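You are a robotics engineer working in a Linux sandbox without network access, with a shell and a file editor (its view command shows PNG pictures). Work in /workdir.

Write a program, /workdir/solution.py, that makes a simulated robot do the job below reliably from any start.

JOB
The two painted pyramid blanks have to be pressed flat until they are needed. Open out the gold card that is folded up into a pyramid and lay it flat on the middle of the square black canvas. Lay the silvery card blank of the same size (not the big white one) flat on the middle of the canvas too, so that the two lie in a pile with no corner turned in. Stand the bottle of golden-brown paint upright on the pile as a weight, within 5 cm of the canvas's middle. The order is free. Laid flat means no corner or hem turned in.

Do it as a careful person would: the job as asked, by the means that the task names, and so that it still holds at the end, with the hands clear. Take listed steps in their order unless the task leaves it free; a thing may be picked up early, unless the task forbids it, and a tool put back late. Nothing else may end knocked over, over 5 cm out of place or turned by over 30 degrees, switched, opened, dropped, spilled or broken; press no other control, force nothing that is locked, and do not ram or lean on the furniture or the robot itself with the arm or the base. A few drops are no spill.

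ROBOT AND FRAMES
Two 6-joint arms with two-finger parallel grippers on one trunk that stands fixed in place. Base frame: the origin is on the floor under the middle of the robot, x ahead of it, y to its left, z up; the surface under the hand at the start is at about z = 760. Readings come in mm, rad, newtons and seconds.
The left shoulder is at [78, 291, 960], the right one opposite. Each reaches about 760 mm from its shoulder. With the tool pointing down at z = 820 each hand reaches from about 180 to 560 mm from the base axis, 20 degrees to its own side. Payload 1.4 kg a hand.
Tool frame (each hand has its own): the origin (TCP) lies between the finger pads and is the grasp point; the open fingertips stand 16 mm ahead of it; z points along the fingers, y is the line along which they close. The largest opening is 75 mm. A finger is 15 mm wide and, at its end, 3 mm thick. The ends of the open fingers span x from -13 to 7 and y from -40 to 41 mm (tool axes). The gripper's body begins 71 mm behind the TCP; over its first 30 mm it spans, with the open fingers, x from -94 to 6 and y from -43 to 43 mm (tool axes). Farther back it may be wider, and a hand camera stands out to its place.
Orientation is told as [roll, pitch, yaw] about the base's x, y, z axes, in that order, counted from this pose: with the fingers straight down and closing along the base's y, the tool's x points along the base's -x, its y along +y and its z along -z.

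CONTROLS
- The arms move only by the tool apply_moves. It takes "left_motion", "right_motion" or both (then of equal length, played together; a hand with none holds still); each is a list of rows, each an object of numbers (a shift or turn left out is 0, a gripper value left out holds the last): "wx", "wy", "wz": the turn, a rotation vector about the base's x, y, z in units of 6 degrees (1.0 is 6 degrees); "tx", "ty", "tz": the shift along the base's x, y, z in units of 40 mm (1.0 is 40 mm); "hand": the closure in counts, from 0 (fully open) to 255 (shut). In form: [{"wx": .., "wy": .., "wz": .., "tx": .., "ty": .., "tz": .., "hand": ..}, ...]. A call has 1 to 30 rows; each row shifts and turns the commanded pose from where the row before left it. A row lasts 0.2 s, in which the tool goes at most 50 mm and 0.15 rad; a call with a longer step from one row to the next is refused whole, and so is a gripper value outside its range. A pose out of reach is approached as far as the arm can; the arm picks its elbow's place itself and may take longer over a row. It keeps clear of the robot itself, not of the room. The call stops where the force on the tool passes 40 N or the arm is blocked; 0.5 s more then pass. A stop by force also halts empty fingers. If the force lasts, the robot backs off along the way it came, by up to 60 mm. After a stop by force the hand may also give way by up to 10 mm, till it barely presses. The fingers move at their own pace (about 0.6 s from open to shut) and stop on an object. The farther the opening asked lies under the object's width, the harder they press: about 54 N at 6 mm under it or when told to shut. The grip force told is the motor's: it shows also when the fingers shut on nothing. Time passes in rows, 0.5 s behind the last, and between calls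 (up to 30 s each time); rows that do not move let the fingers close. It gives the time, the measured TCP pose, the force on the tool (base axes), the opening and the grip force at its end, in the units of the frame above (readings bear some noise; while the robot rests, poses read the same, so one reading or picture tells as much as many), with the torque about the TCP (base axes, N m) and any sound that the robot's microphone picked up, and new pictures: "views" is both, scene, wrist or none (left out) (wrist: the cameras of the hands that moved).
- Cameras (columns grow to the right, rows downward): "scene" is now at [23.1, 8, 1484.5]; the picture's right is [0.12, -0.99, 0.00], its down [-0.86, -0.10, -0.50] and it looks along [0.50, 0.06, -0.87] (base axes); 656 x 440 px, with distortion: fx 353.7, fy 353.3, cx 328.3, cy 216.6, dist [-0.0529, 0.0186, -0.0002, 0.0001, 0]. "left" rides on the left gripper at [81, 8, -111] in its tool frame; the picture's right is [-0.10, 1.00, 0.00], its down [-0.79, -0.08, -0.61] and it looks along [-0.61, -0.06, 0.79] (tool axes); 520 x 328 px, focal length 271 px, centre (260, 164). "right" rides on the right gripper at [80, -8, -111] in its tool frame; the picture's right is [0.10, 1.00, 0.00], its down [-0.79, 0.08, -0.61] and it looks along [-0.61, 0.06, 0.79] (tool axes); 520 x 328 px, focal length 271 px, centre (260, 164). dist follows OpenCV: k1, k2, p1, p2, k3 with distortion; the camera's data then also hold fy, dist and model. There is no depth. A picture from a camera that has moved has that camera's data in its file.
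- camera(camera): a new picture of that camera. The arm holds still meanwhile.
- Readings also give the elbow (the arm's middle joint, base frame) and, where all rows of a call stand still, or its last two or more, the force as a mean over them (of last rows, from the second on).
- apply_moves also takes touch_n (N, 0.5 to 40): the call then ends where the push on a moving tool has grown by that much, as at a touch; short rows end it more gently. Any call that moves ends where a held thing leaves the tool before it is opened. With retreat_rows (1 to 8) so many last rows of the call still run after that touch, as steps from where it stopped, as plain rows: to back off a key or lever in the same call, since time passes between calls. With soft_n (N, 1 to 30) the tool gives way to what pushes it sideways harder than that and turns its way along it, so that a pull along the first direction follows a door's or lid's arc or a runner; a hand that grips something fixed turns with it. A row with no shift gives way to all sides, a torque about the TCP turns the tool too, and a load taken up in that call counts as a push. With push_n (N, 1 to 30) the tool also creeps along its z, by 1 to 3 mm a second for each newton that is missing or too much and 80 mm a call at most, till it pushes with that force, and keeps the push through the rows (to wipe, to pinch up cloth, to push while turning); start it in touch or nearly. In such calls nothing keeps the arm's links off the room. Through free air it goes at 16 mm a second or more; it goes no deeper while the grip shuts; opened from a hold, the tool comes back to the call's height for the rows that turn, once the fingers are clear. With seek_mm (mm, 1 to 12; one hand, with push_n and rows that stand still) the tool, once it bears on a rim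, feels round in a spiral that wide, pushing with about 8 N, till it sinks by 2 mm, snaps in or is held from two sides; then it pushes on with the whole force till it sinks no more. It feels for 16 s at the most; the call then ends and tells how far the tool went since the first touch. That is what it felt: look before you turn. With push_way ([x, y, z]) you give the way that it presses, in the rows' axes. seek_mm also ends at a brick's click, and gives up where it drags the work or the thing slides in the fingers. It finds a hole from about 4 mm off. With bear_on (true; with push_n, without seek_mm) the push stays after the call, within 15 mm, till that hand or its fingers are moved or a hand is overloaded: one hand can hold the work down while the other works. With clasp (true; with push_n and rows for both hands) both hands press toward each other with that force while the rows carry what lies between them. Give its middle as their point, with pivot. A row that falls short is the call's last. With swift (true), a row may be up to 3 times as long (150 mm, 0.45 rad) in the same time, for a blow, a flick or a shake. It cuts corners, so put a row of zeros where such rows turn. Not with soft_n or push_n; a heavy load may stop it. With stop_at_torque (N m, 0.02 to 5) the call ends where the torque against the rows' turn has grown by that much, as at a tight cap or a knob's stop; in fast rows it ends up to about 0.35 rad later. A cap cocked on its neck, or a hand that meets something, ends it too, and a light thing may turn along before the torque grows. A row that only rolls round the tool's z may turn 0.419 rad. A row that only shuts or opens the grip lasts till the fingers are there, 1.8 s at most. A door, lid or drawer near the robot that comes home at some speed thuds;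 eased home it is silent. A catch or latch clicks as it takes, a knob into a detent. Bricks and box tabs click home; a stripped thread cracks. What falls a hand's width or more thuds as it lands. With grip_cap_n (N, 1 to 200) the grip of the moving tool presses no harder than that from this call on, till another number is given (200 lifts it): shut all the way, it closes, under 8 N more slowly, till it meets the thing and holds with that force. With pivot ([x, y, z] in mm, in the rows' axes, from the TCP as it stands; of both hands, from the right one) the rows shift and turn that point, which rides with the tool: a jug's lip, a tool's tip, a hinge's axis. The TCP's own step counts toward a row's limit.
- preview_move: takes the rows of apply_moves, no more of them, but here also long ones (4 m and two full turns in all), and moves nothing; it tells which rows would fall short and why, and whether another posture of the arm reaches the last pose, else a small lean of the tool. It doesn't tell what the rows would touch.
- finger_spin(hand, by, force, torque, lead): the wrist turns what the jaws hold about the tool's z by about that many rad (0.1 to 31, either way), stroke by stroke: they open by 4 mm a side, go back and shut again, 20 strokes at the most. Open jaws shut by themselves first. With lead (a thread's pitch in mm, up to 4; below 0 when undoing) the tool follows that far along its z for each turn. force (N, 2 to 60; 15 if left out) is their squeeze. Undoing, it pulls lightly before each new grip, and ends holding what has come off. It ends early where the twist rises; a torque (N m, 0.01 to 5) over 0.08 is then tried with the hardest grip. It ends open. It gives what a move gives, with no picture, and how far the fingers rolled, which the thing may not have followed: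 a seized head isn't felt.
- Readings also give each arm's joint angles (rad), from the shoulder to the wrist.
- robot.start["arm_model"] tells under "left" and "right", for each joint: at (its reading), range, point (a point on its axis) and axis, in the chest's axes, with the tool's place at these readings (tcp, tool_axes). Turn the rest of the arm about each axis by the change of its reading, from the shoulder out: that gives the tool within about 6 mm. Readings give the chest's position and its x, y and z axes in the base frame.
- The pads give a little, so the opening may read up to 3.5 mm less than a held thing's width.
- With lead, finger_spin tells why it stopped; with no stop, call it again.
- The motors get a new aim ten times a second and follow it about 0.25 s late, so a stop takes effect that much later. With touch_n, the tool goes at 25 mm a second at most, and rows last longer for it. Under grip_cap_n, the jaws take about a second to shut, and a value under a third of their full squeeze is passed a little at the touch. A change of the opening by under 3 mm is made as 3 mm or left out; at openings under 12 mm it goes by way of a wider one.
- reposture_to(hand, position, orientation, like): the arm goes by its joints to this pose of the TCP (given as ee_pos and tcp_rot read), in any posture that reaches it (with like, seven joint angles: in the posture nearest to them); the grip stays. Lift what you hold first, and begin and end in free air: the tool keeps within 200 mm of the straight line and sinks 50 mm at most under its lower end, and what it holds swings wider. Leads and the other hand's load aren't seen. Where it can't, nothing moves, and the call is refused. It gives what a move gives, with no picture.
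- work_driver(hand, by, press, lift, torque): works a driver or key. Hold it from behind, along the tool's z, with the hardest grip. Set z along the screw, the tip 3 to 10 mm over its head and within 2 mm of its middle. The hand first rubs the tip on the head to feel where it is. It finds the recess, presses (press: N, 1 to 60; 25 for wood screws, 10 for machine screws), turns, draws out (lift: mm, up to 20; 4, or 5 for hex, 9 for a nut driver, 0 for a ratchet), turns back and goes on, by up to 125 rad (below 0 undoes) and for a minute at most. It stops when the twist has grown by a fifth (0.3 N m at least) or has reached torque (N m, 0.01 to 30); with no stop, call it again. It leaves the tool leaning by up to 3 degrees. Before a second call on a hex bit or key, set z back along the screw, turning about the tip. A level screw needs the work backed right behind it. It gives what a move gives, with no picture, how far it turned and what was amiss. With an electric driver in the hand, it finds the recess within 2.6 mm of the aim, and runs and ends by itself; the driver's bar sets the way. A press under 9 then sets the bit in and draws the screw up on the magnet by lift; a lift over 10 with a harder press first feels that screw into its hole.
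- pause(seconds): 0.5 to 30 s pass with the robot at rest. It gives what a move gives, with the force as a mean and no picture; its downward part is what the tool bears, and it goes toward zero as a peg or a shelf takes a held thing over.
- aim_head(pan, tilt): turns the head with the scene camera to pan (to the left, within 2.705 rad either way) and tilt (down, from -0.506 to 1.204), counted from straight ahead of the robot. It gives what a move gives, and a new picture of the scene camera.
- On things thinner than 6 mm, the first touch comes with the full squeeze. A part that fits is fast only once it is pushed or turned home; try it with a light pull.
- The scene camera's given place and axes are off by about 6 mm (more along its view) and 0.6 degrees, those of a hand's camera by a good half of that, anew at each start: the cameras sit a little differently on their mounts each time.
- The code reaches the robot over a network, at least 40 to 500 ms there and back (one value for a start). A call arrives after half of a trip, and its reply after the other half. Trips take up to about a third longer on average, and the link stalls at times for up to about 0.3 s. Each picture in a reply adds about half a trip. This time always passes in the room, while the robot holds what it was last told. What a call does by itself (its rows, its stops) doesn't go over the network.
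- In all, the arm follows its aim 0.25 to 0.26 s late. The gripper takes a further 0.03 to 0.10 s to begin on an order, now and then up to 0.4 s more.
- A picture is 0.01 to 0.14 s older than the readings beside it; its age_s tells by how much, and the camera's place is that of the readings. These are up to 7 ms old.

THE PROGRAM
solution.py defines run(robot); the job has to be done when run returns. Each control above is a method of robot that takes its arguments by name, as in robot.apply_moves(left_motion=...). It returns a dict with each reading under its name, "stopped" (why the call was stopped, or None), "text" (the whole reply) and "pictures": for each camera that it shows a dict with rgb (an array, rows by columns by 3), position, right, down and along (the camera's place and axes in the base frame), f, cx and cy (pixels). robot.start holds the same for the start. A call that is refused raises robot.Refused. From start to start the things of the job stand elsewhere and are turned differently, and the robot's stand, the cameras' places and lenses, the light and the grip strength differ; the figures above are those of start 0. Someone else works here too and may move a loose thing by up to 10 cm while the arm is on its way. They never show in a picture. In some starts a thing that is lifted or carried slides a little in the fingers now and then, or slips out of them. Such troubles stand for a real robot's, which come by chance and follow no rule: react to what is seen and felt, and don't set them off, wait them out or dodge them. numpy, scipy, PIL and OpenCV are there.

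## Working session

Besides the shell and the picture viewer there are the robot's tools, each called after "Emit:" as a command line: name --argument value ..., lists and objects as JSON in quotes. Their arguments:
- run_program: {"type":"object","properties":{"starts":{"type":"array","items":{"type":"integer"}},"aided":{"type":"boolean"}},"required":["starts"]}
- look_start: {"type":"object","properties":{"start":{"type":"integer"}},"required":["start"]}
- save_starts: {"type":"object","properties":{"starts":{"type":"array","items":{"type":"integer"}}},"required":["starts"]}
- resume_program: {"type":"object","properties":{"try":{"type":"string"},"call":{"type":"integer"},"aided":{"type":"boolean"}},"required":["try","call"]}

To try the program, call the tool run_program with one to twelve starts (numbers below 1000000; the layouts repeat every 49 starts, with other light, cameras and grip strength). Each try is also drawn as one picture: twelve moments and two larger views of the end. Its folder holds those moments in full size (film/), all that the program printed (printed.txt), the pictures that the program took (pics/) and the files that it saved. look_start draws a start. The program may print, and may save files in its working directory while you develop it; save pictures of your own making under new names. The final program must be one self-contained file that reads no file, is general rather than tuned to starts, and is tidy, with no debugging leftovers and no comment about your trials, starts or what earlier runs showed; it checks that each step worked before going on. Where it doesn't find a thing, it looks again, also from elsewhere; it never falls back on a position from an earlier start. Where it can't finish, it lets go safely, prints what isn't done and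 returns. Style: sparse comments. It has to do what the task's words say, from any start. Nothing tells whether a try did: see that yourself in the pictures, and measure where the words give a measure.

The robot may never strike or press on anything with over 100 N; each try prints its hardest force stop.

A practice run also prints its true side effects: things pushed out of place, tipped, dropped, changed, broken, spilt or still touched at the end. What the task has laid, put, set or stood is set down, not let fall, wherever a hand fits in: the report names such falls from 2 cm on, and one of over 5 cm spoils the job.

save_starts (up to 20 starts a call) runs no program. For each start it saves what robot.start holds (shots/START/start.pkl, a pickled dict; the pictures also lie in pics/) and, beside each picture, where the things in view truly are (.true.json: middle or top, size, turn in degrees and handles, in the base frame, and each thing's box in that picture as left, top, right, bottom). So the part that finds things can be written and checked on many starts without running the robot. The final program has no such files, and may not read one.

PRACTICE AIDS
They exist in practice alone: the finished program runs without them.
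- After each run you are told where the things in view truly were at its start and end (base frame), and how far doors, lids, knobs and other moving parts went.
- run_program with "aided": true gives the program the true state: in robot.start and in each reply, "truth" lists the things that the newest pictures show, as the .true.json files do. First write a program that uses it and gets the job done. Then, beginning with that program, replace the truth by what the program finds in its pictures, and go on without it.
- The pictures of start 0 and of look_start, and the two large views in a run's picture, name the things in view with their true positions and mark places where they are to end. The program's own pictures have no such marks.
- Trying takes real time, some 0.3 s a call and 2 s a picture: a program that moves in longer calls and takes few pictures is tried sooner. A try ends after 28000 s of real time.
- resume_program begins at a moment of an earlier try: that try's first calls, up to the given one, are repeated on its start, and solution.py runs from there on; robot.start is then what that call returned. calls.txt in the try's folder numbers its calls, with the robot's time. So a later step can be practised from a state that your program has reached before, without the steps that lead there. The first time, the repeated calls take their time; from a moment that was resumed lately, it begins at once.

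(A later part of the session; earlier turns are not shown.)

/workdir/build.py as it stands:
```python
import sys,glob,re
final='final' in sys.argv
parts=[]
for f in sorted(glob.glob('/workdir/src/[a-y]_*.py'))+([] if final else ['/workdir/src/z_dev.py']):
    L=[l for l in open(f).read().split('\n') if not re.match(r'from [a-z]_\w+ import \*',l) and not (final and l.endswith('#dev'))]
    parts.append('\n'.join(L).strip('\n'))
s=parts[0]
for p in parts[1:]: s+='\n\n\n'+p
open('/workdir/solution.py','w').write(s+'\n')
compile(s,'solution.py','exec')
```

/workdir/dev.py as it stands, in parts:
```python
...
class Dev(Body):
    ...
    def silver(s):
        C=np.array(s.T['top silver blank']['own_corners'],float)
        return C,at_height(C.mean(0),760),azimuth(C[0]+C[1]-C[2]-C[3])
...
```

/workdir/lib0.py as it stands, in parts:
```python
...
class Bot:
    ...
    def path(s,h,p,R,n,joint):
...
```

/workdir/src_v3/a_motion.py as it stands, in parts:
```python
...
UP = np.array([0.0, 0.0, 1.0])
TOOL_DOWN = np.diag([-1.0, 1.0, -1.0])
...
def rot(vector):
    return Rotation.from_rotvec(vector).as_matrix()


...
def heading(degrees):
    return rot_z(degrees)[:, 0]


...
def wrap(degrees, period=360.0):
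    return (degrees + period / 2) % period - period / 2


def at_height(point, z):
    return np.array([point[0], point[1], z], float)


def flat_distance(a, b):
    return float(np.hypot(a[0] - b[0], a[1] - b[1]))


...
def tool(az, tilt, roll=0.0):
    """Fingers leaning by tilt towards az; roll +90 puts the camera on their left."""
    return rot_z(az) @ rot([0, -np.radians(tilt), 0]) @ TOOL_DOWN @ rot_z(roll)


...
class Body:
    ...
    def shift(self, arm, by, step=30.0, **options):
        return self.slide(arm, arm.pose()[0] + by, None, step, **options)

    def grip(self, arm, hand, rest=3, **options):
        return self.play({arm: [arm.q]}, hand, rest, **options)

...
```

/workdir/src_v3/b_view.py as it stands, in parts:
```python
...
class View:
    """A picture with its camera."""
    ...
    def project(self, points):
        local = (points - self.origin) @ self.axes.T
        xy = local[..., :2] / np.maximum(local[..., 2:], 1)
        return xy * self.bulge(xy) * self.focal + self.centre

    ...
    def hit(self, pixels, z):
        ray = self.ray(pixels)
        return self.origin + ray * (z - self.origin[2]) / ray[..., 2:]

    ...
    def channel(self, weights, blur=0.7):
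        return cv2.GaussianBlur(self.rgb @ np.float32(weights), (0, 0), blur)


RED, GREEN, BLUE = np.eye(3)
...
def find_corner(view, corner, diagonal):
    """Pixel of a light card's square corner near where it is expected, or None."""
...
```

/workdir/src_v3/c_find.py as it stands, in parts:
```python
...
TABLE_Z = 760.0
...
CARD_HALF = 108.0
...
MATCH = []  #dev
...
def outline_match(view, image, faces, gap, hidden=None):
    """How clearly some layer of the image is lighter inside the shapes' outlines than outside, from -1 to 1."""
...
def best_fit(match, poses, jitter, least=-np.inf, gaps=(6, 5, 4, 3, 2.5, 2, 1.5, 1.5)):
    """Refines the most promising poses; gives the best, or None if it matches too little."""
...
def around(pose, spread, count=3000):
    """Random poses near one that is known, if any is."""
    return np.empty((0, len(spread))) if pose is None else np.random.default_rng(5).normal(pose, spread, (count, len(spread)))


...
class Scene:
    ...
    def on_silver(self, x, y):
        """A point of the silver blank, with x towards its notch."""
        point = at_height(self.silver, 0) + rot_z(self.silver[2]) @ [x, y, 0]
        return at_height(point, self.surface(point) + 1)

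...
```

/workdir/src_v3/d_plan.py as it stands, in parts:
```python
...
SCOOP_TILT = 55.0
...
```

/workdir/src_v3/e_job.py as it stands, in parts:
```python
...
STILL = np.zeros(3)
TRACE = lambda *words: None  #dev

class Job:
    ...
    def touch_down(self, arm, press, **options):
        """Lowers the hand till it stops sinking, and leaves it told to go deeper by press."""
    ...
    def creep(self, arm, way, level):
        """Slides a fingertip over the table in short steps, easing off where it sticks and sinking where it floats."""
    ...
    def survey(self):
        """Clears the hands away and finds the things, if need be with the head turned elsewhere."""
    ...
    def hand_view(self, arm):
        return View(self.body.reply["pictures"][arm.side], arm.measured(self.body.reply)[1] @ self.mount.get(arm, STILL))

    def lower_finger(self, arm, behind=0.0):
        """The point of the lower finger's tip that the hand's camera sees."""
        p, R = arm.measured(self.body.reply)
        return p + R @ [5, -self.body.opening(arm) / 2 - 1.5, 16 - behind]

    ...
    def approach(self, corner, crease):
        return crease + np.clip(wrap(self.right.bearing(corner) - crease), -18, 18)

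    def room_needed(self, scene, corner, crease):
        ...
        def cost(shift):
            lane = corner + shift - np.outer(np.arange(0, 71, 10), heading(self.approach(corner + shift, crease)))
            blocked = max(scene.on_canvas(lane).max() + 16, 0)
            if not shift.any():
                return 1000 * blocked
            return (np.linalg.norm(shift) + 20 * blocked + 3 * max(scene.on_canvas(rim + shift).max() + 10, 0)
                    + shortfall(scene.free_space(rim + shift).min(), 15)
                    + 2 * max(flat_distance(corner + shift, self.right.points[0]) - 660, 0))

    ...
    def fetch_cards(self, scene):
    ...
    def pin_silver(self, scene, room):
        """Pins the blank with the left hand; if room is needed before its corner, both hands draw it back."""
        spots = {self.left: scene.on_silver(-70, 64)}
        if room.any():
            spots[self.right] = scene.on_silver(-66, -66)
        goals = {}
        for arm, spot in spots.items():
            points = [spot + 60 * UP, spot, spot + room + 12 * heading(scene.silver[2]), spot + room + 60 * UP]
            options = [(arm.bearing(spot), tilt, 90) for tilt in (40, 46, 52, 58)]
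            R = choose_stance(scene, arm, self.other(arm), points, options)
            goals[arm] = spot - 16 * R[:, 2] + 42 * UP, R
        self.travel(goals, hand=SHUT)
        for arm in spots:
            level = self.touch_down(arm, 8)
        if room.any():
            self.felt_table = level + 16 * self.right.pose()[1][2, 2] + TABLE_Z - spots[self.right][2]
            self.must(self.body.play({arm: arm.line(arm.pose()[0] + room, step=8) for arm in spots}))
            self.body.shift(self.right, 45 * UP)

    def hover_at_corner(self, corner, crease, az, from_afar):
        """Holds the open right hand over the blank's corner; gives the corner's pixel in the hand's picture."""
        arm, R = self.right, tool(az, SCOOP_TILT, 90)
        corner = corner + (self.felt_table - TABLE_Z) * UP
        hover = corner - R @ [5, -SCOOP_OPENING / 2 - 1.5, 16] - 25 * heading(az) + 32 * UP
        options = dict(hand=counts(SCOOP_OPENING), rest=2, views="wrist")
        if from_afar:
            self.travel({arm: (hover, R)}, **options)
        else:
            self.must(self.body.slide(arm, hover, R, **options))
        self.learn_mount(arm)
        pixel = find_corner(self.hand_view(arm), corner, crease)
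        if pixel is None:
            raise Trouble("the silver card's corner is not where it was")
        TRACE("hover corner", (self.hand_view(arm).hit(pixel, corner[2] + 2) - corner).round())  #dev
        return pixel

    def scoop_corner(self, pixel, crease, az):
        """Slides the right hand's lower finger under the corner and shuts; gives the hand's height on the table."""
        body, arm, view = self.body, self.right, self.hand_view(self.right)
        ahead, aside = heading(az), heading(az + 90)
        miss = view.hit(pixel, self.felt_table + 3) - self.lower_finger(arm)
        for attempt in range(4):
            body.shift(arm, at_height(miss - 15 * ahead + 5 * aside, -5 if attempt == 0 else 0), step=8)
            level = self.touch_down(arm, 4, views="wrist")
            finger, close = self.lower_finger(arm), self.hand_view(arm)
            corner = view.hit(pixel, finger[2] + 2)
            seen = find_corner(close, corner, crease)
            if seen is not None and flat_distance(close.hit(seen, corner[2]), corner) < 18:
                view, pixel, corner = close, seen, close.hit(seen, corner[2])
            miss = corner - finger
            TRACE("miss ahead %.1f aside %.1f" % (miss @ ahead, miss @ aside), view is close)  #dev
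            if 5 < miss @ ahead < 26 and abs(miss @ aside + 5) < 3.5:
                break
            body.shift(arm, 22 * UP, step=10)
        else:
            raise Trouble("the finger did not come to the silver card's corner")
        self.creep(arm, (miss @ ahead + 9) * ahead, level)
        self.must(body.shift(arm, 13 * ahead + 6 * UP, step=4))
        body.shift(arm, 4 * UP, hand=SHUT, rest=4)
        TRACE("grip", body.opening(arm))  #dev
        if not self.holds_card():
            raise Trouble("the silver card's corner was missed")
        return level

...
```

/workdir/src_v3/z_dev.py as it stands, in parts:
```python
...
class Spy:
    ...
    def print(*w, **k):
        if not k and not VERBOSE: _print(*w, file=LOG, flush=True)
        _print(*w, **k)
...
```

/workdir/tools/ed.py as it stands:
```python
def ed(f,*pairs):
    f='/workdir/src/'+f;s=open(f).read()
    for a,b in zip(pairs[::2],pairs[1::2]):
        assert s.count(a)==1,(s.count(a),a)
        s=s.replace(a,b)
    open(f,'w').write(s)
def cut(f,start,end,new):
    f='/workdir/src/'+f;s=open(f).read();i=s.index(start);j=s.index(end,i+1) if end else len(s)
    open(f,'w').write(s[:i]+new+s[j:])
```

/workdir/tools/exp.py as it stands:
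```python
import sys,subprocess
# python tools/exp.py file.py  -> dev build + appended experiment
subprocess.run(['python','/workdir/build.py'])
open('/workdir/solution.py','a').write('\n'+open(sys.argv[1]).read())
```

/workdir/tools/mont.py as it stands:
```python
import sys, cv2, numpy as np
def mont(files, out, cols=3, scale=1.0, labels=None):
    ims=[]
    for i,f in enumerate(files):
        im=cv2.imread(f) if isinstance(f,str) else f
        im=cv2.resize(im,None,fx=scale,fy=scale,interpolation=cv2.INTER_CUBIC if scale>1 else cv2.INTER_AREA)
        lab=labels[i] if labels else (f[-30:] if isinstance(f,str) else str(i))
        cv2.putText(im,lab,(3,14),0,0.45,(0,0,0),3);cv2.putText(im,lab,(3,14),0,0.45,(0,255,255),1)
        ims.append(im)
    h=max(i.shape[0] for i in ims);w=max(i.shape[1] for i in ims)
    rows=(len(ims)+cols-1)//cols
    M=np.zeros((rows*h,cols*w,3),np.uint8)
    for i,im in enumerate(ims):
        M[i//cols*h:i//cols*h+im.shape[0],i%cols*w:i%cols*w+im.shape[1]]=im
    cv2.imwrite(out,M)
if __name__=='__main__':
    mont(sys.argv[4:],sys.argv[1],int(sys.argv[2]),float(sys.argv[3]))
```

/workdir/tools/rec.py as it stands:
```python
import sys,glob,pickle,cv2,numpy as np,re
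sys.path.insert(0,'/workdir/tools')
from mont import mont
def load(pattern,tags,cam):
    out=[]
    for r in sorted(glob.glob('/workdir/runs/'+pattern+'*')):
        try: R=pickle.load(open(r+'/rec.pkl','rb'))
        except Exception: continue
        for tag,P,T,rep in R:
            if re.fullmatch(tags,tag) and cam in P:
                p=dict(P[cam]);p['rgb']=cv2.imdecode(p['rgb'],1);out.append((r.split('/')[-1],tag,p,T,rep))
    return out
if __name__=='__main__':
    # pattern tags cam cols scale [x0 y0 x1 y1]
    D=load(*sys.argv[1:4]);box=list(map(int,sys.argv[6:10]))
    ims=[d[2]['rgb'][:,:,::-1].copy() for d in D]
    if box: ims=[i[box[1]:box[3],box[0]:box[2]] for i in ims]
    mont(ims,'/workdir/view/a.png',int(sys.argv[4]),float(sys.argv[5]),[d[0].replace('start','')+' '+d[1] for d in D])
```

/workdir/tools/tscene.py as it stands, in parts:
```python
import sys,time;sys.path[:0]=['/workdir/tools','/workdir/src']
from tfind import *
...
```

Emit:
resume_program --try "026_start112" --call 51 --aided true

```text
start 112: the program ran to its end; ended at 156 s after 50 calls; force stops 0; side effects: silver blank is still touched; picture: runs/027_start112/film.png
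truly, at the start (base frame, mm): folded gold pyramid middle [726.0, 142.0, 792.0], its own corners [[603.0, 150.0, 767.0], [603.0, 141.0, 767.0], [789.0, 32.0, 762.0], [795.0, 248.0, 762.0]], 73% lying open; middle of the canvas top [385.0, -37.0, 775.0], turned 88.0 degrees; top silver blank middle [672.0, 139.0, 764.0], its own corners [[774.0, 1.0, 764.0], [828.0, 210.0, 761.0], [615.0, 264.0, 767.0], [558.0, 59.0, 766.0]], 100% lying open; black canvas panel middle [385.0, -37.0, 768.0], turned 88.0 degrees; dial middle [290.0, -470.0, 808.0], turned to 0.0 degrees (shut 0.0, open 355.0); kitchen timer middle [290.0, -470.0, 777.0], turned 100.0 degrees; brush rinsing jar middle [450.0, -500.0, 807.0], turned 90.0 degrees; gold paint cap middle [691.0, -281.0, 849.0], turned -114.0 degrees; dish of gold paint middle [590.0, -380.0, 774.0], turned 90.0 degrees
truly, at the end (base frame, mm): folded gold pyramid middle [750.0, 162.0, 789.0], its own corners [[627.0, 157.0, 760.0], [627.0, 143.0, 762.0], [826.0, 61.0, 761.0], [807.0, 276.0, 761.0]], 75% lying open; middle of the canvas top [385.0, -37.0, 775.0], turned 88.0 degrees; top silver blank middle [736.0, 156.0, 761.0], its own corners [[851.0, 30.0, 761.0], [883.0, 243.0, 761.0], [665.0, 274.0, 761.0], [630.0, 64.0, 763.0]], 100% lying open; gold paint bottle middle [691.0, -281.0, 807.0], turned -114.0 degrees; black canvas panel middle [385.0, -37.0, 768.0], turned 88.0 degrees; big white pyramid blank middle [564.0, 436.0, 761.0], its own corners [[425.0, 594.0, 762.0], [361.0, 334.0, 761.0], [656.0, 286.0, 764.0], [698.0, 545.0, 765.0]], 100% lying open; gold paint cap middle [691.0, -281.0, 849.0], turned -114.0 degrees; dish of gold paint middle [590.0, -380.0, 774.0], turned 90.0 degrees; eraser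 middle [970.0, -150.0, 766.0], turned 90.0 degrees; mount board offcut middle [1100.0, 150.0, 761.0], turned 90.0 degrees; dish of silver paint middle [690.0, -380.0, 774.0], turned 90.0 degrees
truly, parts that move: dial turns from 0 (shut) to 355 (open) degrees: 0 at the start, 0 to 0 on the way, 0 at the end
[3] LOOK can [375. -27.  88.] sil [357, 178, 347, 0] gold [354, 185, 180, 88] bot [303, -243, 760] [0.96 0.83 0.71 0.72]
    TRUE 
bare [241. 106. -15.] -102
room [0. 0. 0.] az 34 bottle gap 187 [32. 35. 46. 58. 66. 70.] {'slant': 44, 'strain': 0, 'stand': 15, 'clutter': 61, 'beside': 20}
touch left tip z 774 lag -2 held 9 now 0.3
mount [0.6 2.4 0.6]
hover corner [-14. -12.   2.]
touch right tip z 762 lag -7 held 16 now 0.1
miss ahead 31.6 aside -11.6 True
touch right tip z 761 lag -3 held 9 now 0.3
miss ahead 20.6 aside -11.0 True
touch right tip z 761 lag -1 held 8 now 0.8
miss ahead 16.0 aside -3.9 True
creep 0/0.2/8 0/0.1/12 1/0.3/8 1/0.3/12 2/0.7/11
grip 0.0
```

```bash
cd /workdir && python tools/rec.py 027_start112 '.*' right 4 0.8 && cp view/a.png view/b.png && python tools/rec.py 027_start112 '.*' left 4 0.8 && python -c "
import cv2,numpy as np
a=cv2.imread('view/b.png');b=cv2.imread('view/a.png');w=max(a.shape[1],b.shape[1])
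p=lambda i:np.pad(i,((0,0),(0,w-i.shape[1]),(0,0)))
cv2.imwrite('view/a.png',np.vstack([p(a),p(b)]))"
```

```text
(no output)
```

View /workdir/view/a.png

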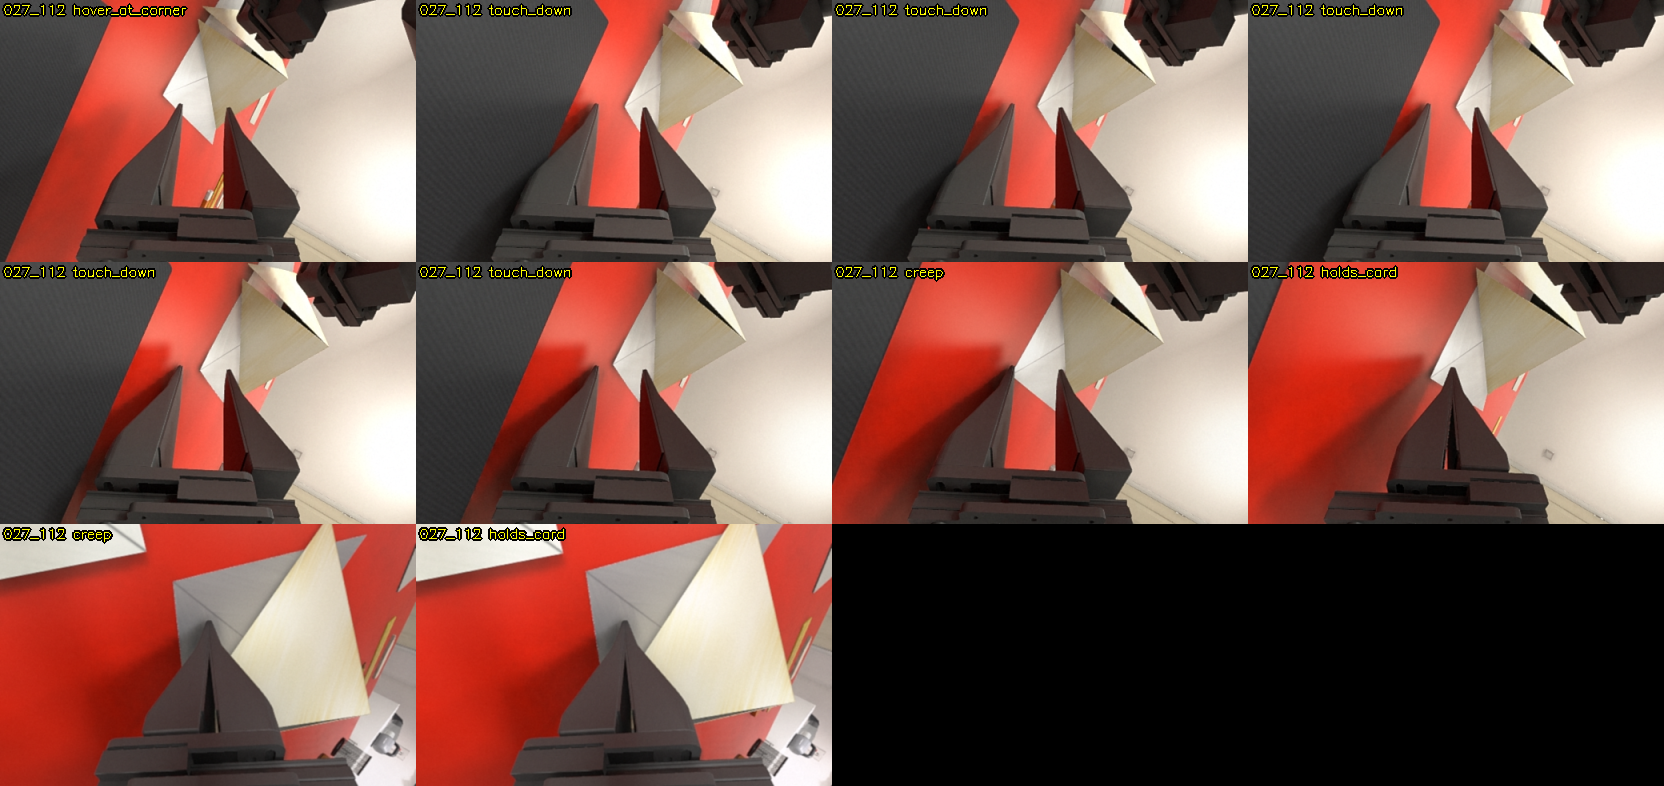

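```bash
cd /workdir && cat > /tmp/q.py <<'EOF'
import sys;sys.path.insert(0,'tools');sys.path.insert(0,'src')
from rec import load
import numpy as np
np.set_printoptions(suppress=True,precision=3)
for pat in ('026_start112','027_start112'):
    for r,t,p,T,rep in load(pat,'hover_at_corner','right')[:2]:
        print(r,rep['right_ee_pos'],rep['right_tcp_rot'],p['position'],p.get('age_s'),rep['right_joint angles'],rep['left_ee_pos'],rep['left_contact_force'],T.get('top silver blank',{}).get('own_corners'))
EOF
python /tmp/q.py
```

```text
026_start112 [558.6, 39.0, 786.9] [0.92, 0.009, -0.969] [437.1  52.8 848.8] 0.041 [0.501, 0.962, 0.0, 1.637, -0.375, 1.484, 1.515] [665.5, 223.1, 786.5] [-5.6, 1.1, 3.4] [[816.0, -3.0, 761.0], [874.0, 205.0, 761.0], [663.0, 263.0, 761.0], [601.0, 59.0, 763.0]]
026_start112 [581.5, 51.6, 804.0] [0.962, 0.003, -0.965] [457.   64.  861.2] 0.038 [0.501, 0.995, 0.0, 1.515, -0.326, 1.484, 1.513] [670.8, 225.7, 786.7] [-0.8, 0.2, 2.8] [[833.0, 9.0, 761.0], [882.0, 219.0, 761.0], [668.0, 268.0, 761.0], [615.0, 61.0, 763.0]]
027_start112 [576.0, 51.7, 820.3] [0.951, 0.007, -0.953] [452.3  62.5 879.1] 0.022 [0.501, 0.942, 0.0, 1.532, -0.279, 1.473, 1.51] [668.3, 224.6, 786.9] [0.2, -0.8, 2.2] [[833.0, 10.0, 761.0], [881.0, 220.0, 761.0], [666.0, 268.0, 760.0], [615.0, 61.0, 763.0]]
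```

```bash
cd /workdir && cat > /tmp/ed1.py <<'EOF'
import sys;sys.path.insert(0,'tools')
from ed import *
ed('e_job.py','''            if not shift.any():
                return 1000 * blocked
''','''            reach = flat_distance(corner + shift, self.right.points[0])
            if not shift.any():
                return 1000 * (blocked + max(reach - 690, 0))
''','''                    + 2 * max(flat_distance(corner + shift, self.right.points[0]) - 660, 0))''','''                    + 2 * max(reach - 660, 0))''',
'''            level = self.touch_down(arm, 8)
        if room.any():''','''            level = self.touch_down(arm, 8)
        if not room.any() and PIN[0]: self.body.shift(self.left, -PIN[0] * UP, step=5)  #dev
        if room.any():''',
'''miss - 15 * ahead + 5 * aside''','''miss - 15 * ahead + AIM[0] * aside''','''abs(miss @ aside + 5) < 3.5''','''abs(miss @ aside + AIM[0]) < 3.5''',
'''TRACE = lambda''','''PIN, AIM, ROLL = [0], [5], [90]  #dev
TRACE = lambda''','''self.right, tool(az, SCOOP_TILT, 90)''','''self.right, tool(az, SCOOP_TILT, ROLL[0])''')
EOF
python /tmp/ed1.py; cat > /tmp/e2.py <<'EOF'
class Next(Exception): pass
def holds_card(self):
    raise Next
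Job.holds_card=holds_card
class FakeCarry:
    RIM=Carry.RIM
    def __init__(s,*a): s.bottle_gap=99;s.turns=np.zeros(3);s.report=''
Carry=FakeCarry
def run(robot):
    global SCOOP_TILT
    job=Job(Spy(robot))
    for v in VARS:
        SCOOP_TILT,AIM[0],PIN[0],ROLL[0]=v
        try:
            job.fetch_cards(job.survey())
        except Next: pass
        except Trouble as t: print(t)
        L=open('log.txt').read().split('\n')
        print(v,[l for l in L if l.startswith('miss ahead')][-1],[l for l in L if l.startswith('touch right')][-1][:22],[l for l in L if l.startswith('room')][-1][:22],[l for l in L if l.startswith('grip')][-1])
VARS=[(48,5,0,90),(55,5,14,90),(48,5,14,90),(55,10,14,90),(55,0,14,90),(43,5,14,90)]
EOF
python tools/exp.py /tmp/e2.py
```

```text
(no output)
```

Emit:
resume_program --try "026_start112" --call 51

```text
start 112: the program ran to its end; ended at 355 s after 175 calls; force stops 0; side effects: none; picture: runs/028_start112/film.png
truly, at the start (base frame, mm): folded gold pyramid middle [726.0, 142.0, 792.0], its own corners [[603.0, 150.0, 767.0], [603.0, 141.0, 767.0], [789.0, 32.0, 762.0], [795.0, 248.0, 762.0]], 73% lying open; middle of the canvas top [385.0, -37.0, 775.0], turned 88.0 degrees; top silver blank middle [672.0, 139.0, 764.0], its own corners [[774.0, 1.0, 764.0], [828.0, 210.0, 761.0], [615.0, 264.0, 767.0], [558.0, 59.0, 766.0]], 100% lying open; black canvas panel middle [385.0, -37.0, 768.0], turned 88.0 degrees; dial middle [290.0, -470.0, 808.0], turned to 0.0 degrees (shut 0.0, open 355.0); kitchen timer middle [290.0, -470.0, 777.0], turned 100.0 degrees; brush rinsing jar middle [450.0, -500.0, 807.0], turned 90.0 degrees; gold paint cap middle [691.0, -281.0, 849.0], turned -114.0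 degrees; dish of gold paint middle [590.0, -380.0, 774.0], turned 90.0 degrees
truly, at the end (base frame, mm): folded gold pyramid middle [777.0, 163.0, 789.0], its own corners [[654.0, 150.0, 760.0], [655.0, 133.0, 763.0], [861.0, 67.0, 761.0], [826.0, 280.0, 761.0]], 76% lying open; middle of the canvas top [385.0, -37.0, 775.0], turned 88.0 degrees; top silver blank middle [764.0, 155.0, 761.0], its own corners [[887.0, 36.0, 761.0], [906.0, 251.0, 761.0], [687.0, 269.0, 762.0], [664.0, 57.0, 763.0]], 100% lying open; gold paint bottle middle [691.0, -281.0, 807.0], turned -114.0 degrees; small spray bottle trigger middle [321.0, -649.0, 940.0], turned to -0.0 degrees (shut 0.0, open 20.0); dial middle [290.0, -470.0, 808.0], turned to 0.0 degrees (shut 0.0, open 355.0); small spray bottle middle [310.0, -620.0, 872.0], turned 110.0 degrees; kitchen timer middle [290.0, -470.0, 777.0], turned 100.0 degrees; brush rinsing jar middle [450.0, -500.0, 807.0], turned 90.0 degrees; big white pyramid blank middle [564.0, 436.0, 761.0], its own corners [[425.0, 594.0, 762.0], [361.0, 334.0, 761.0], [656.0, 286.0, 764.0], [698.0, 545.0, 765.0]], 100% lying open; sponge middle [550.0, -610.0, 775.0]
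truly, parts that move: dial turns from 0 (shut) to 355 (open) degrees: 0 at the start, 0 to 0 on the way, 0 at the end; small spray bottle trigger turns from 0 (shut) to 20 (open) degrees: -0 at the start, -0 to -0 on the way, -0 at the end
(48, 5, 0, 90) miss ahead 16.7 aside -5.1 True touch right tip z 761  room [0. 0. 0.] az 34  grip 0.0
(55, 5, 14, 90) miss ahead 21.3 aside -7.6 True touch right tip z 761  room [0. 0. 0.] az 33  grip 0.0
a pose is out of reach
(48, 5, 14, 90) miss ahead 18.9 aside -7.5 True touch right tip z 761  room [0. 0. 0.] az 32  grip 0.0
(55, 10, 14, 90) miss ahead 19.0 aside -10.9 True touch right tip z 761  room [0. 0. 0.] az 32  grip 0.0
a place is out of reach
(55, 0, 14, 90) miss ahead 19.0 aside -10.9 True touch right tip z 761  room [-30. -20.   0.]  grip 0.0
a place is out of reach
(43, 5, 14, 90) miss ahead 19.0 aside -10.9 True touch right tip z 761  room [-30. -20.   0.]  grip 0.0
```

```bash
cd /workdir && cat > tools/tpnp.py <<'EOF'
import sys;sys.path.insert(0,'/workdir/tools');sys.path.insert(0,'/workdir/src')
from rec import load
from c_find import *
from scipy.optimize import least_squares
np.set_printoptions(suppress=True,precision=1,linewidth=200)
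def apex(t):
    C=np.array(t['own_corners'],float)
    return least_squares(lambda a: np.linalg.norm(C - a, axis=1) - 152.7, np.r_[C.mean(0)[:2], t['top_z'] + 1]).x,C
def fit(p,T,rep):
    v=View(p)
    S=np.array(T['top silver blank']['own_corners'],float);a=S.mean(0)+[0,0,1]
    sil=np.array([[a,S[1],S[2]],[a,S[2],S[3]],[a,S[3],S[0]]])
    g,G=apex(T['folded gold pyramid'])
    gold=np.array([[g,G[1],G[2]],[g,G[2],G[3]],[g,G[3],G[0]]])
    faces=np.r_[sil,gold]
    image=v.channel(GREEN)/50
    red=v.channel(RED);hidden=cv2.dilate(np.float32((red<120)),np.ones((5,5)))
    piv=v.origin
    def match(m,gap):
        t=(faces-piv).reshape(-1,3)@rot(np.radians(m[:,3:])).swapaxes(1,2)
        return outline_match(v,image,(t+piv+m[:,None,:3]).reshape(-1,*faces.shape),gap,hidden)
    m=best_fit(match,around(0,np.array([10,10,10,4,4,4]),30000),(5,5,5,2,2,2),0,(14,11,8,6,5,4,3,2.5,2,1.5,1.2,1,1))
    return m,MATCH[-1],v,faces
if __name__=='__main__':
    seen=set();ims=[]
    for r,t,p,T,rep in load(sys.argv[1],'hover_at_corner','right'):
        if r in seen and len(sys.argv)<3: continue
        seen.add(r)
        if 'top silver blank' not in T: continue
        m,s,v,faces=fit(p,T,rep)
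        R=Rotation.from_euler('xyz',rep['right_tcp_rot']).as_matrix()@TOOL_DOWN
        Rt=rot(np.radians(m[3:])).T@R
        print(r,'score %.2f'%s,'true-read cam',-m[:3],'tilt read %.1f true %.1f'%(np.degrees(np.arccos(-R[2,2])),np.degrees(np.arccos(-Rt[2,2]))),'x-axis slope read %.1f true %.1f'%(np.degrees(np.arcsin(R[2,0])),np.degrees(np.arcsin(Rt[2,0]))),'corner z',T['top silver blank']['own_corners'][3][2])
        im=p['rgb'][:,:,::-1].copy()
        F=(faces-v.origin)@rot(np.radians(m[3:])).T+v.origin+m[:3]
        for f in v.project(F): cv2.polylines(im,[np.int32(f.round())],True,(255,0,0),1)
        ims.append(im)
    from mont import mont
    mont(ims,'/workdir/view/a.png',5,0.6,['']*len(ims))
EOF
python tools/tpnp.py '02[3-7]_'
```

```text
025_start60 score 0.41 true-read cam [-5.4  1.5 20.1] tilt read 54.7 true 51.0 x-axis slope read 0.1 true 3.0 corner z 764.0
025_start72 score 0.46 true-read cam [ 2.7 -3.1  6.5] tilt read 54.6 true 54.0 x-axis slope read 0.1 true 1.3 corner z 764.0
025_start80 score 0.49 true-read cam [-3.6 -4.8  0.5] tilt read 54.4 true 57.1 x-axis slope read 0.3 true -1.3 corner z 764.0
026_start100 score 0.49 true-read cam [ 1.7 -3.6  6.7] tilt read 54.4 true 52.6 x-axis slope read 0.2 true 3.7 corner z 763.0
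026_start102 score 0.36 true-read cam [  1.4  -4.  -11.7] tilt read 54.5 true 50.7 x-axis slope read 0.2 true 1.7 corner z 763.0
026_start104 score 0.39 true-read cam [-5.  -5.9 -6.4] tilt read 54.5 true 53.7 x-axis slope read 0.2 true 1.0 corner z 763.0
026_start105 score 0.45 true-read cam [ 5.4 -0.3 -3.2] tilt read 54.6 true 52.9 x-axis slope read 0.1 true 0.2 corner z 764.0
026_start106 score 0.42 true-read cam [ 12.6  -3.3 -11. ] tilt read 54.7 true 51.7 x-axis slope read 0.1 true 1.7 corner z 764.0
026_start110 score 0.50 true-read cam [-4.8  4.  -7.7] tilt read 54.6 true 58.0 x-axis slope read 0.2 true -3.1 corner z 763.0
026_start112 score 0.36 true-read cam [-16.6   0.8   2.4] tilt read 52.7 true 57.3 x-axis slope read 0.5 true -1.3 corner z 763.0
026_start117 score 0.42 true-read cam [ 11.2  -0.6 -12.4] tilt read 55.6 true 52.4 x-axis slope read -0.1 true -1.0 corner z 764.0
027_start112 score 0.41 true-read cam [-14.6  10.   17.8] tilt read 54.5 true 55.8 x-axis slope read 0.4 true -2.9 corner z 763.0
```

```bash
cd /workdir && python tools/rec.py 027_start112 'creep|holds_card' right 2 7 190 90 290 180; grep -h -B1 -A14 "^room" runs/02[3-6]*/log.txt | grep -E "^room|^grip" | cut -c1-24 | tr '\n' ' ' | sed 's/room/\nroom/g'
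```

```text
room [30.  0.  0.] az 35 
room [0. 0. 0.] az 34 bo grip 1.4 
room [ 70. -20.   0.] az grip 1.4 
room [30.  0.  0.] az 37 
room [30.  0.  0.] az 37 grip 1.7 
room [ 0. 10.  0.] az 57 grip 0.3 
room [0. 0. 0.] az 57 bo grip 1.5 
room [30.  0.  0.] az 37 
room [30.  0.  0.] az 38 grip 1.7 
room [0. 0. 0.] az 34 bo 
room [0. 0. 0.] az 34 bo grip 1.4 
room [20. 10.  0.] az 35 grip 1.5 
room [ 0. 10.  0.] az 57 grip 1.0 
room [0. 0. 0.] az 57 bo grip 0.4 
room [0. 0. 0.] az 34 bo 
room [0. 0. 0.] az 34 bo grip 1.4 
room [0. 0. 0.] az 34 bo 
room [0. 0. 0.] az 34 bo grip 1.4 
room [ 10. -10.   0.] az grip 1.4 
room [0. 0. 0.] az 33 bo 
room [0. 0. 0.] az 33 bo grip 1.4 
room [0. 0. 0.] az 27 bo grip 1.5 
room [0. 0. 0.] az 34 bo 
room [0. 0. 0.] az 34 bo grip 1.5 
room [10.  0.  0.] az 38 grip 1.5 
room [0. 0. 0.] az 35 bo 
room [0. 0. 0.] az 35 bo grip 1.5 
room [40.  0.  0.] az 35 grip 0.0 
room [0. 0. 0.] az 34 bo grip 0.0 
room [0. 0. 0.] az 33 bo grip 0.0 
room [0. 0. 0.] az 33 bo grip 0.0 
room [0. 0. 0.] az 32 bo grip 0.0 
room [0. 0. 0.] az 31 bo 
room [0. 0. 0.] az 31 bo 
room [0. 0. 0.] az 31 bo 
room [ 60. -10.   0.] az grip 1.6 
```

View /workdir/view/a.png

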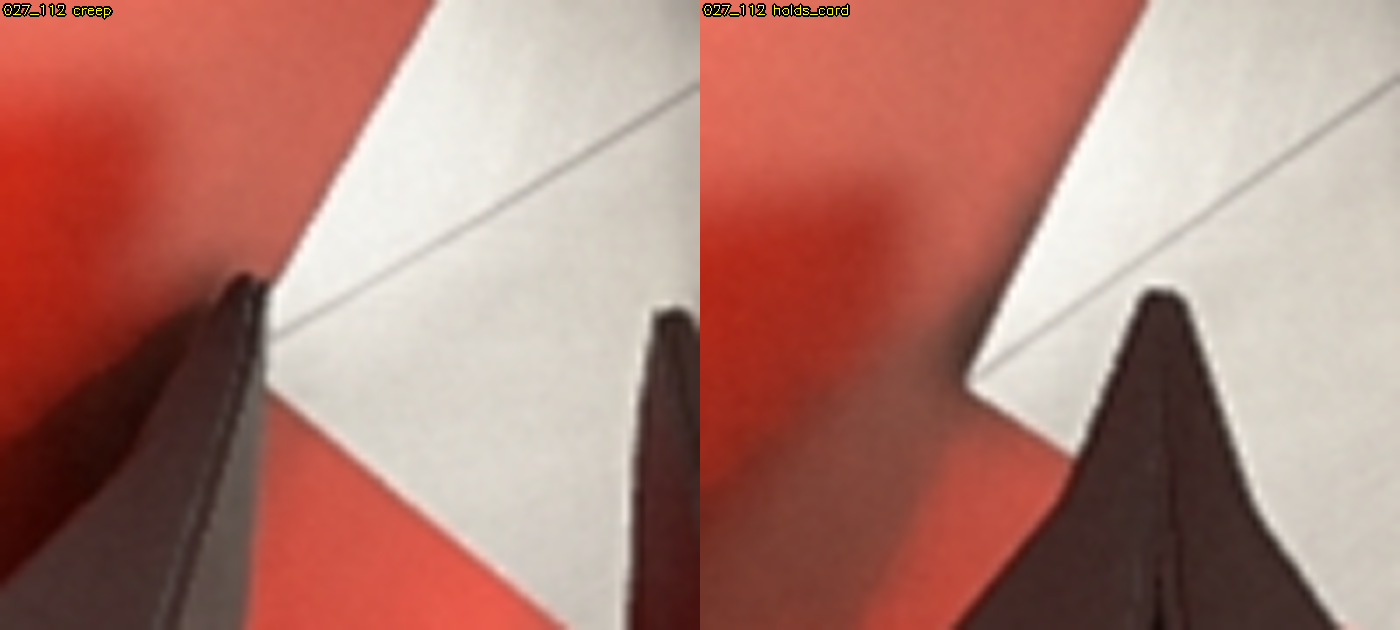

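```bash
cd /workdir && cat > /tmp/e3.py <<'EOF'
def probe(job,corner,crease,az,press,first):
    self=job;body,arm=job.body,job.right
    pixel=job.hover_at_corner(corner,crease,az,first)
    view=self.hand_view(arm)
    ahead, aside = heading(az), heading(az + 90)
    miss = view.hit(pixel, self.felt_table + 3) - self.lower_finger(arm)
    for attempt in range(4):
        body.shift(arm, at_height(miss - 15 * ahead + AIM[0] * aside, -5 if attempt == 0 else 0), step=8)
        level = self.touch_down(arm, press, views="wrist")
        finger, close = self.lower_finger(arm), self.hand_view(arm)
        job.felt_table=finger[2]
        corner = view.hit(pixel, finger[2] + 2)
        seen = find_corner(close, corner, crease)
        if seen is not None and flat_distance(close.hit(seen, corner[2]), corner) < 18:
            view, pixel, corner = close, seen, close.hit(seen, corner[2])
        miss = corner - finger
        if 5 < miss @ ahead < 26 and abs(miss @ aside + AIM[0]) < 2.5: break
        body.shift(arm, 22 * UP, step=10)
    self.creep(arm,(miss@ahead+7)*ahead,level)
    result(job)
    print('miss %.1f %.1f'%(miss@ahead,miss@aside),'felt',round(finger[2]),open('log.txt').read().split('\n')[-2])
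    body.shift(arm,-14*ahead+3*UP,step=6);body.shift(arm,25*UP,step=10)
    return at_height(corner,TABLE_Z+1)
def result(job): job.body.grip(job.right,None,rest=1,views='wrist')
def run(robot):
    global SCOOP_TILT
    job=Job(Spy(robot));scene=job.survey()
    corner, crease = scene.on_silver(-CARD_HALF, -CARD_HALF), wrap(scene.silver[2] + 45)
    PIN[0]=14;job.felt_table=750
    az=job.approach(corner,crease);job.pin_silver(scene,STILL)
    for i,v in enumerate(VARS):
        SCOOP_TILT,AIM[0],press,ROLL[0]=v
        print(v,end=' ')
        try: corner=probe(job,corner,crease,az,press,i==0)
        except Trouble as t: print(t);job.body.shift(job.right,-14*heading(az)+25*UP)
VARS=[(43,5,4,90),(47,2,4,96),(47,2,4,84),(47,10,4,96),(47,10,4,84),(50,5,12,90),(62,5,4,90),(55,5,4,90)]
EOF
python tools/exp.py /tmp/e3.py
```

```text
(no output)
```

Emit:
resume_program --try "026_start112" --call 51

```text
start 112: the program ran to its end; ended at 275 s after 153 calls; force stops 0; side effects: silver blank is still touched; picture: runs/029_start112/film.png
truly, at the start (base frame, mm): folded gold pyramid middle [726.0, 142.0, 792.0], its own corners [[603.0, 150.0, 767.0], [603.0, 141.0, 767.0], [789.0, 32.0, 762.0], [795.0, 248.0, 762.0]], 73% lying open; middle of the canvas top [385.0, -37.0, 775.0], turned 88.0 degrees; top silver blank middle [672.0, 139.0, 764.0], its own corners [[774.0, 1.0, 764.0], [828.0, 210.0, 761.0], [615.0, 264.0, 767.0], [558.0, 59.0, 766.0]], 100% lying open; black canvas panel middle [385.0, -37.0, 768.0], turned 88.0 degrees; dial middle [290.0, -470.0, 808.0], turned to 0.0 degrees (shut 0.0, open 355.0); kitchen timer middle [290.0, -470.0, 777.0], turned 100.0 degrees; brush rinsing jar middle [450.0, -500.0,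 807.0], turned 90.0 degrees; gold paint cap middle [691.0, -281.0, 849.0], turned -114.0 degrees; dish of gold paint middle [590.0, -380.0, 774.0], turned 90.0 degrees
truly, at the end (base frame, mm): folded gold pyramid middle [760.0, 157.0, 789.0], its own corners [[637.0, 147.0, 760.0], [638.0, 133.0, 762.0], [841.0, 60.0, 761.0], [812.0, 273.0, 761.0]], 75% lying open; middle of the canvas top [385.0, -37.0, 775.0], turned 88.0 degrees; top silver blank middle [747.0, 150.0, 761.0], its own corners [[867.0, 29.0, 761.0], [891.0, 243.0, 761.0], [672.0, 266.0, 761.0], [645.0, 54.0, 763.0]], 100% lying open; gold paint bottle middle [691.0, -281.0, 807.0], turned -114.0 degrees; big white pyramid blank middle [564.0, 436.0, 761.0], its own corners [[425.0, 594.0, 762.0], [361.0, 334.0, 761.0], [656.0, 286.0, 764.0], [698.0, 545.0, 765.0]], 100% lying open; black canvas panel middle [385.0, -37.0, 768.0], turned 88.0 degrees; gold paint cap middle [691.0, -281.0, 849.0], turned -114.0 degrees; eraser middle [970.0, -150.0, 766.0], turned 90.0 degrees; mount board offcut middle [1100.0, 150.0, 761.0], turned 90.0 degrees; dish of gold paint middle [590.0, -380.0, 774.0], turned 90.0 degrees; dish of silver paint middle [690.0, -380.0, 774.0], turned 90.0 degrees
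truly, parts that move: dial turns from 0 (shut) to 355 (open) degrees: 0 at the start, 0 to 0 on the way, 0 at the end; small spray bottle trigger turns from 0 (shut) to 20 (open) degrees: -0 at the start, -0 to -0 on the way, -0 at the end
(43, 5, 4, 90) miss 12.9 -5.4 felt 750 creep 2/-0.2/10 3/0.0/11 2/-0.1/16 2/-0.5/18
(47, 2, 4, 96) miss 16.0 -0.1 felt 750 creep 1/0.1/10 1/0.2/9 1/0.4/9 1/0.1/18
(47, 2, 4, 84) miss 17.0 -4.2 felt 750 creep 1/0.8/8 1/0.1/15 2/0.1/16 1/0.5/9
(47, 10, 4, 96) miss 14.6 -9.3 felt 749 creep 0/-0.2/14 1/-0.1/9 1/-0.2/13 2/0.0/15
(47, 10, 4, 84) miss 14.9 -10.5 felt 750 creep 0/-0.1/13 1/0.1/9 2/0.4/8 1/0.3/10
(50, 5, 12, 90) miss 14.6 -4.0 felt 748 creep -0/-0.9/14 0/-1.0/11 0/-0.7/11 1/-0.5/12
(62, 5, 4, 90) miss 17.7 -6.8 felt 747 creep 0/1.6/7 1/-0.3/7 -0/-0.4/7 1/0.1/8 0/0.1/9
(55, 5, 4, 90) miss 15.2 -4.6 felt 748 creep 0/0.0/12 -0/0.0/14 1/0.1/13 -0/0.3/11
```

```bash
cd /workdir && python tools/rec.py 029_start112 'result' right 4 5 195 105 275 175
```

```text
(no output)
```

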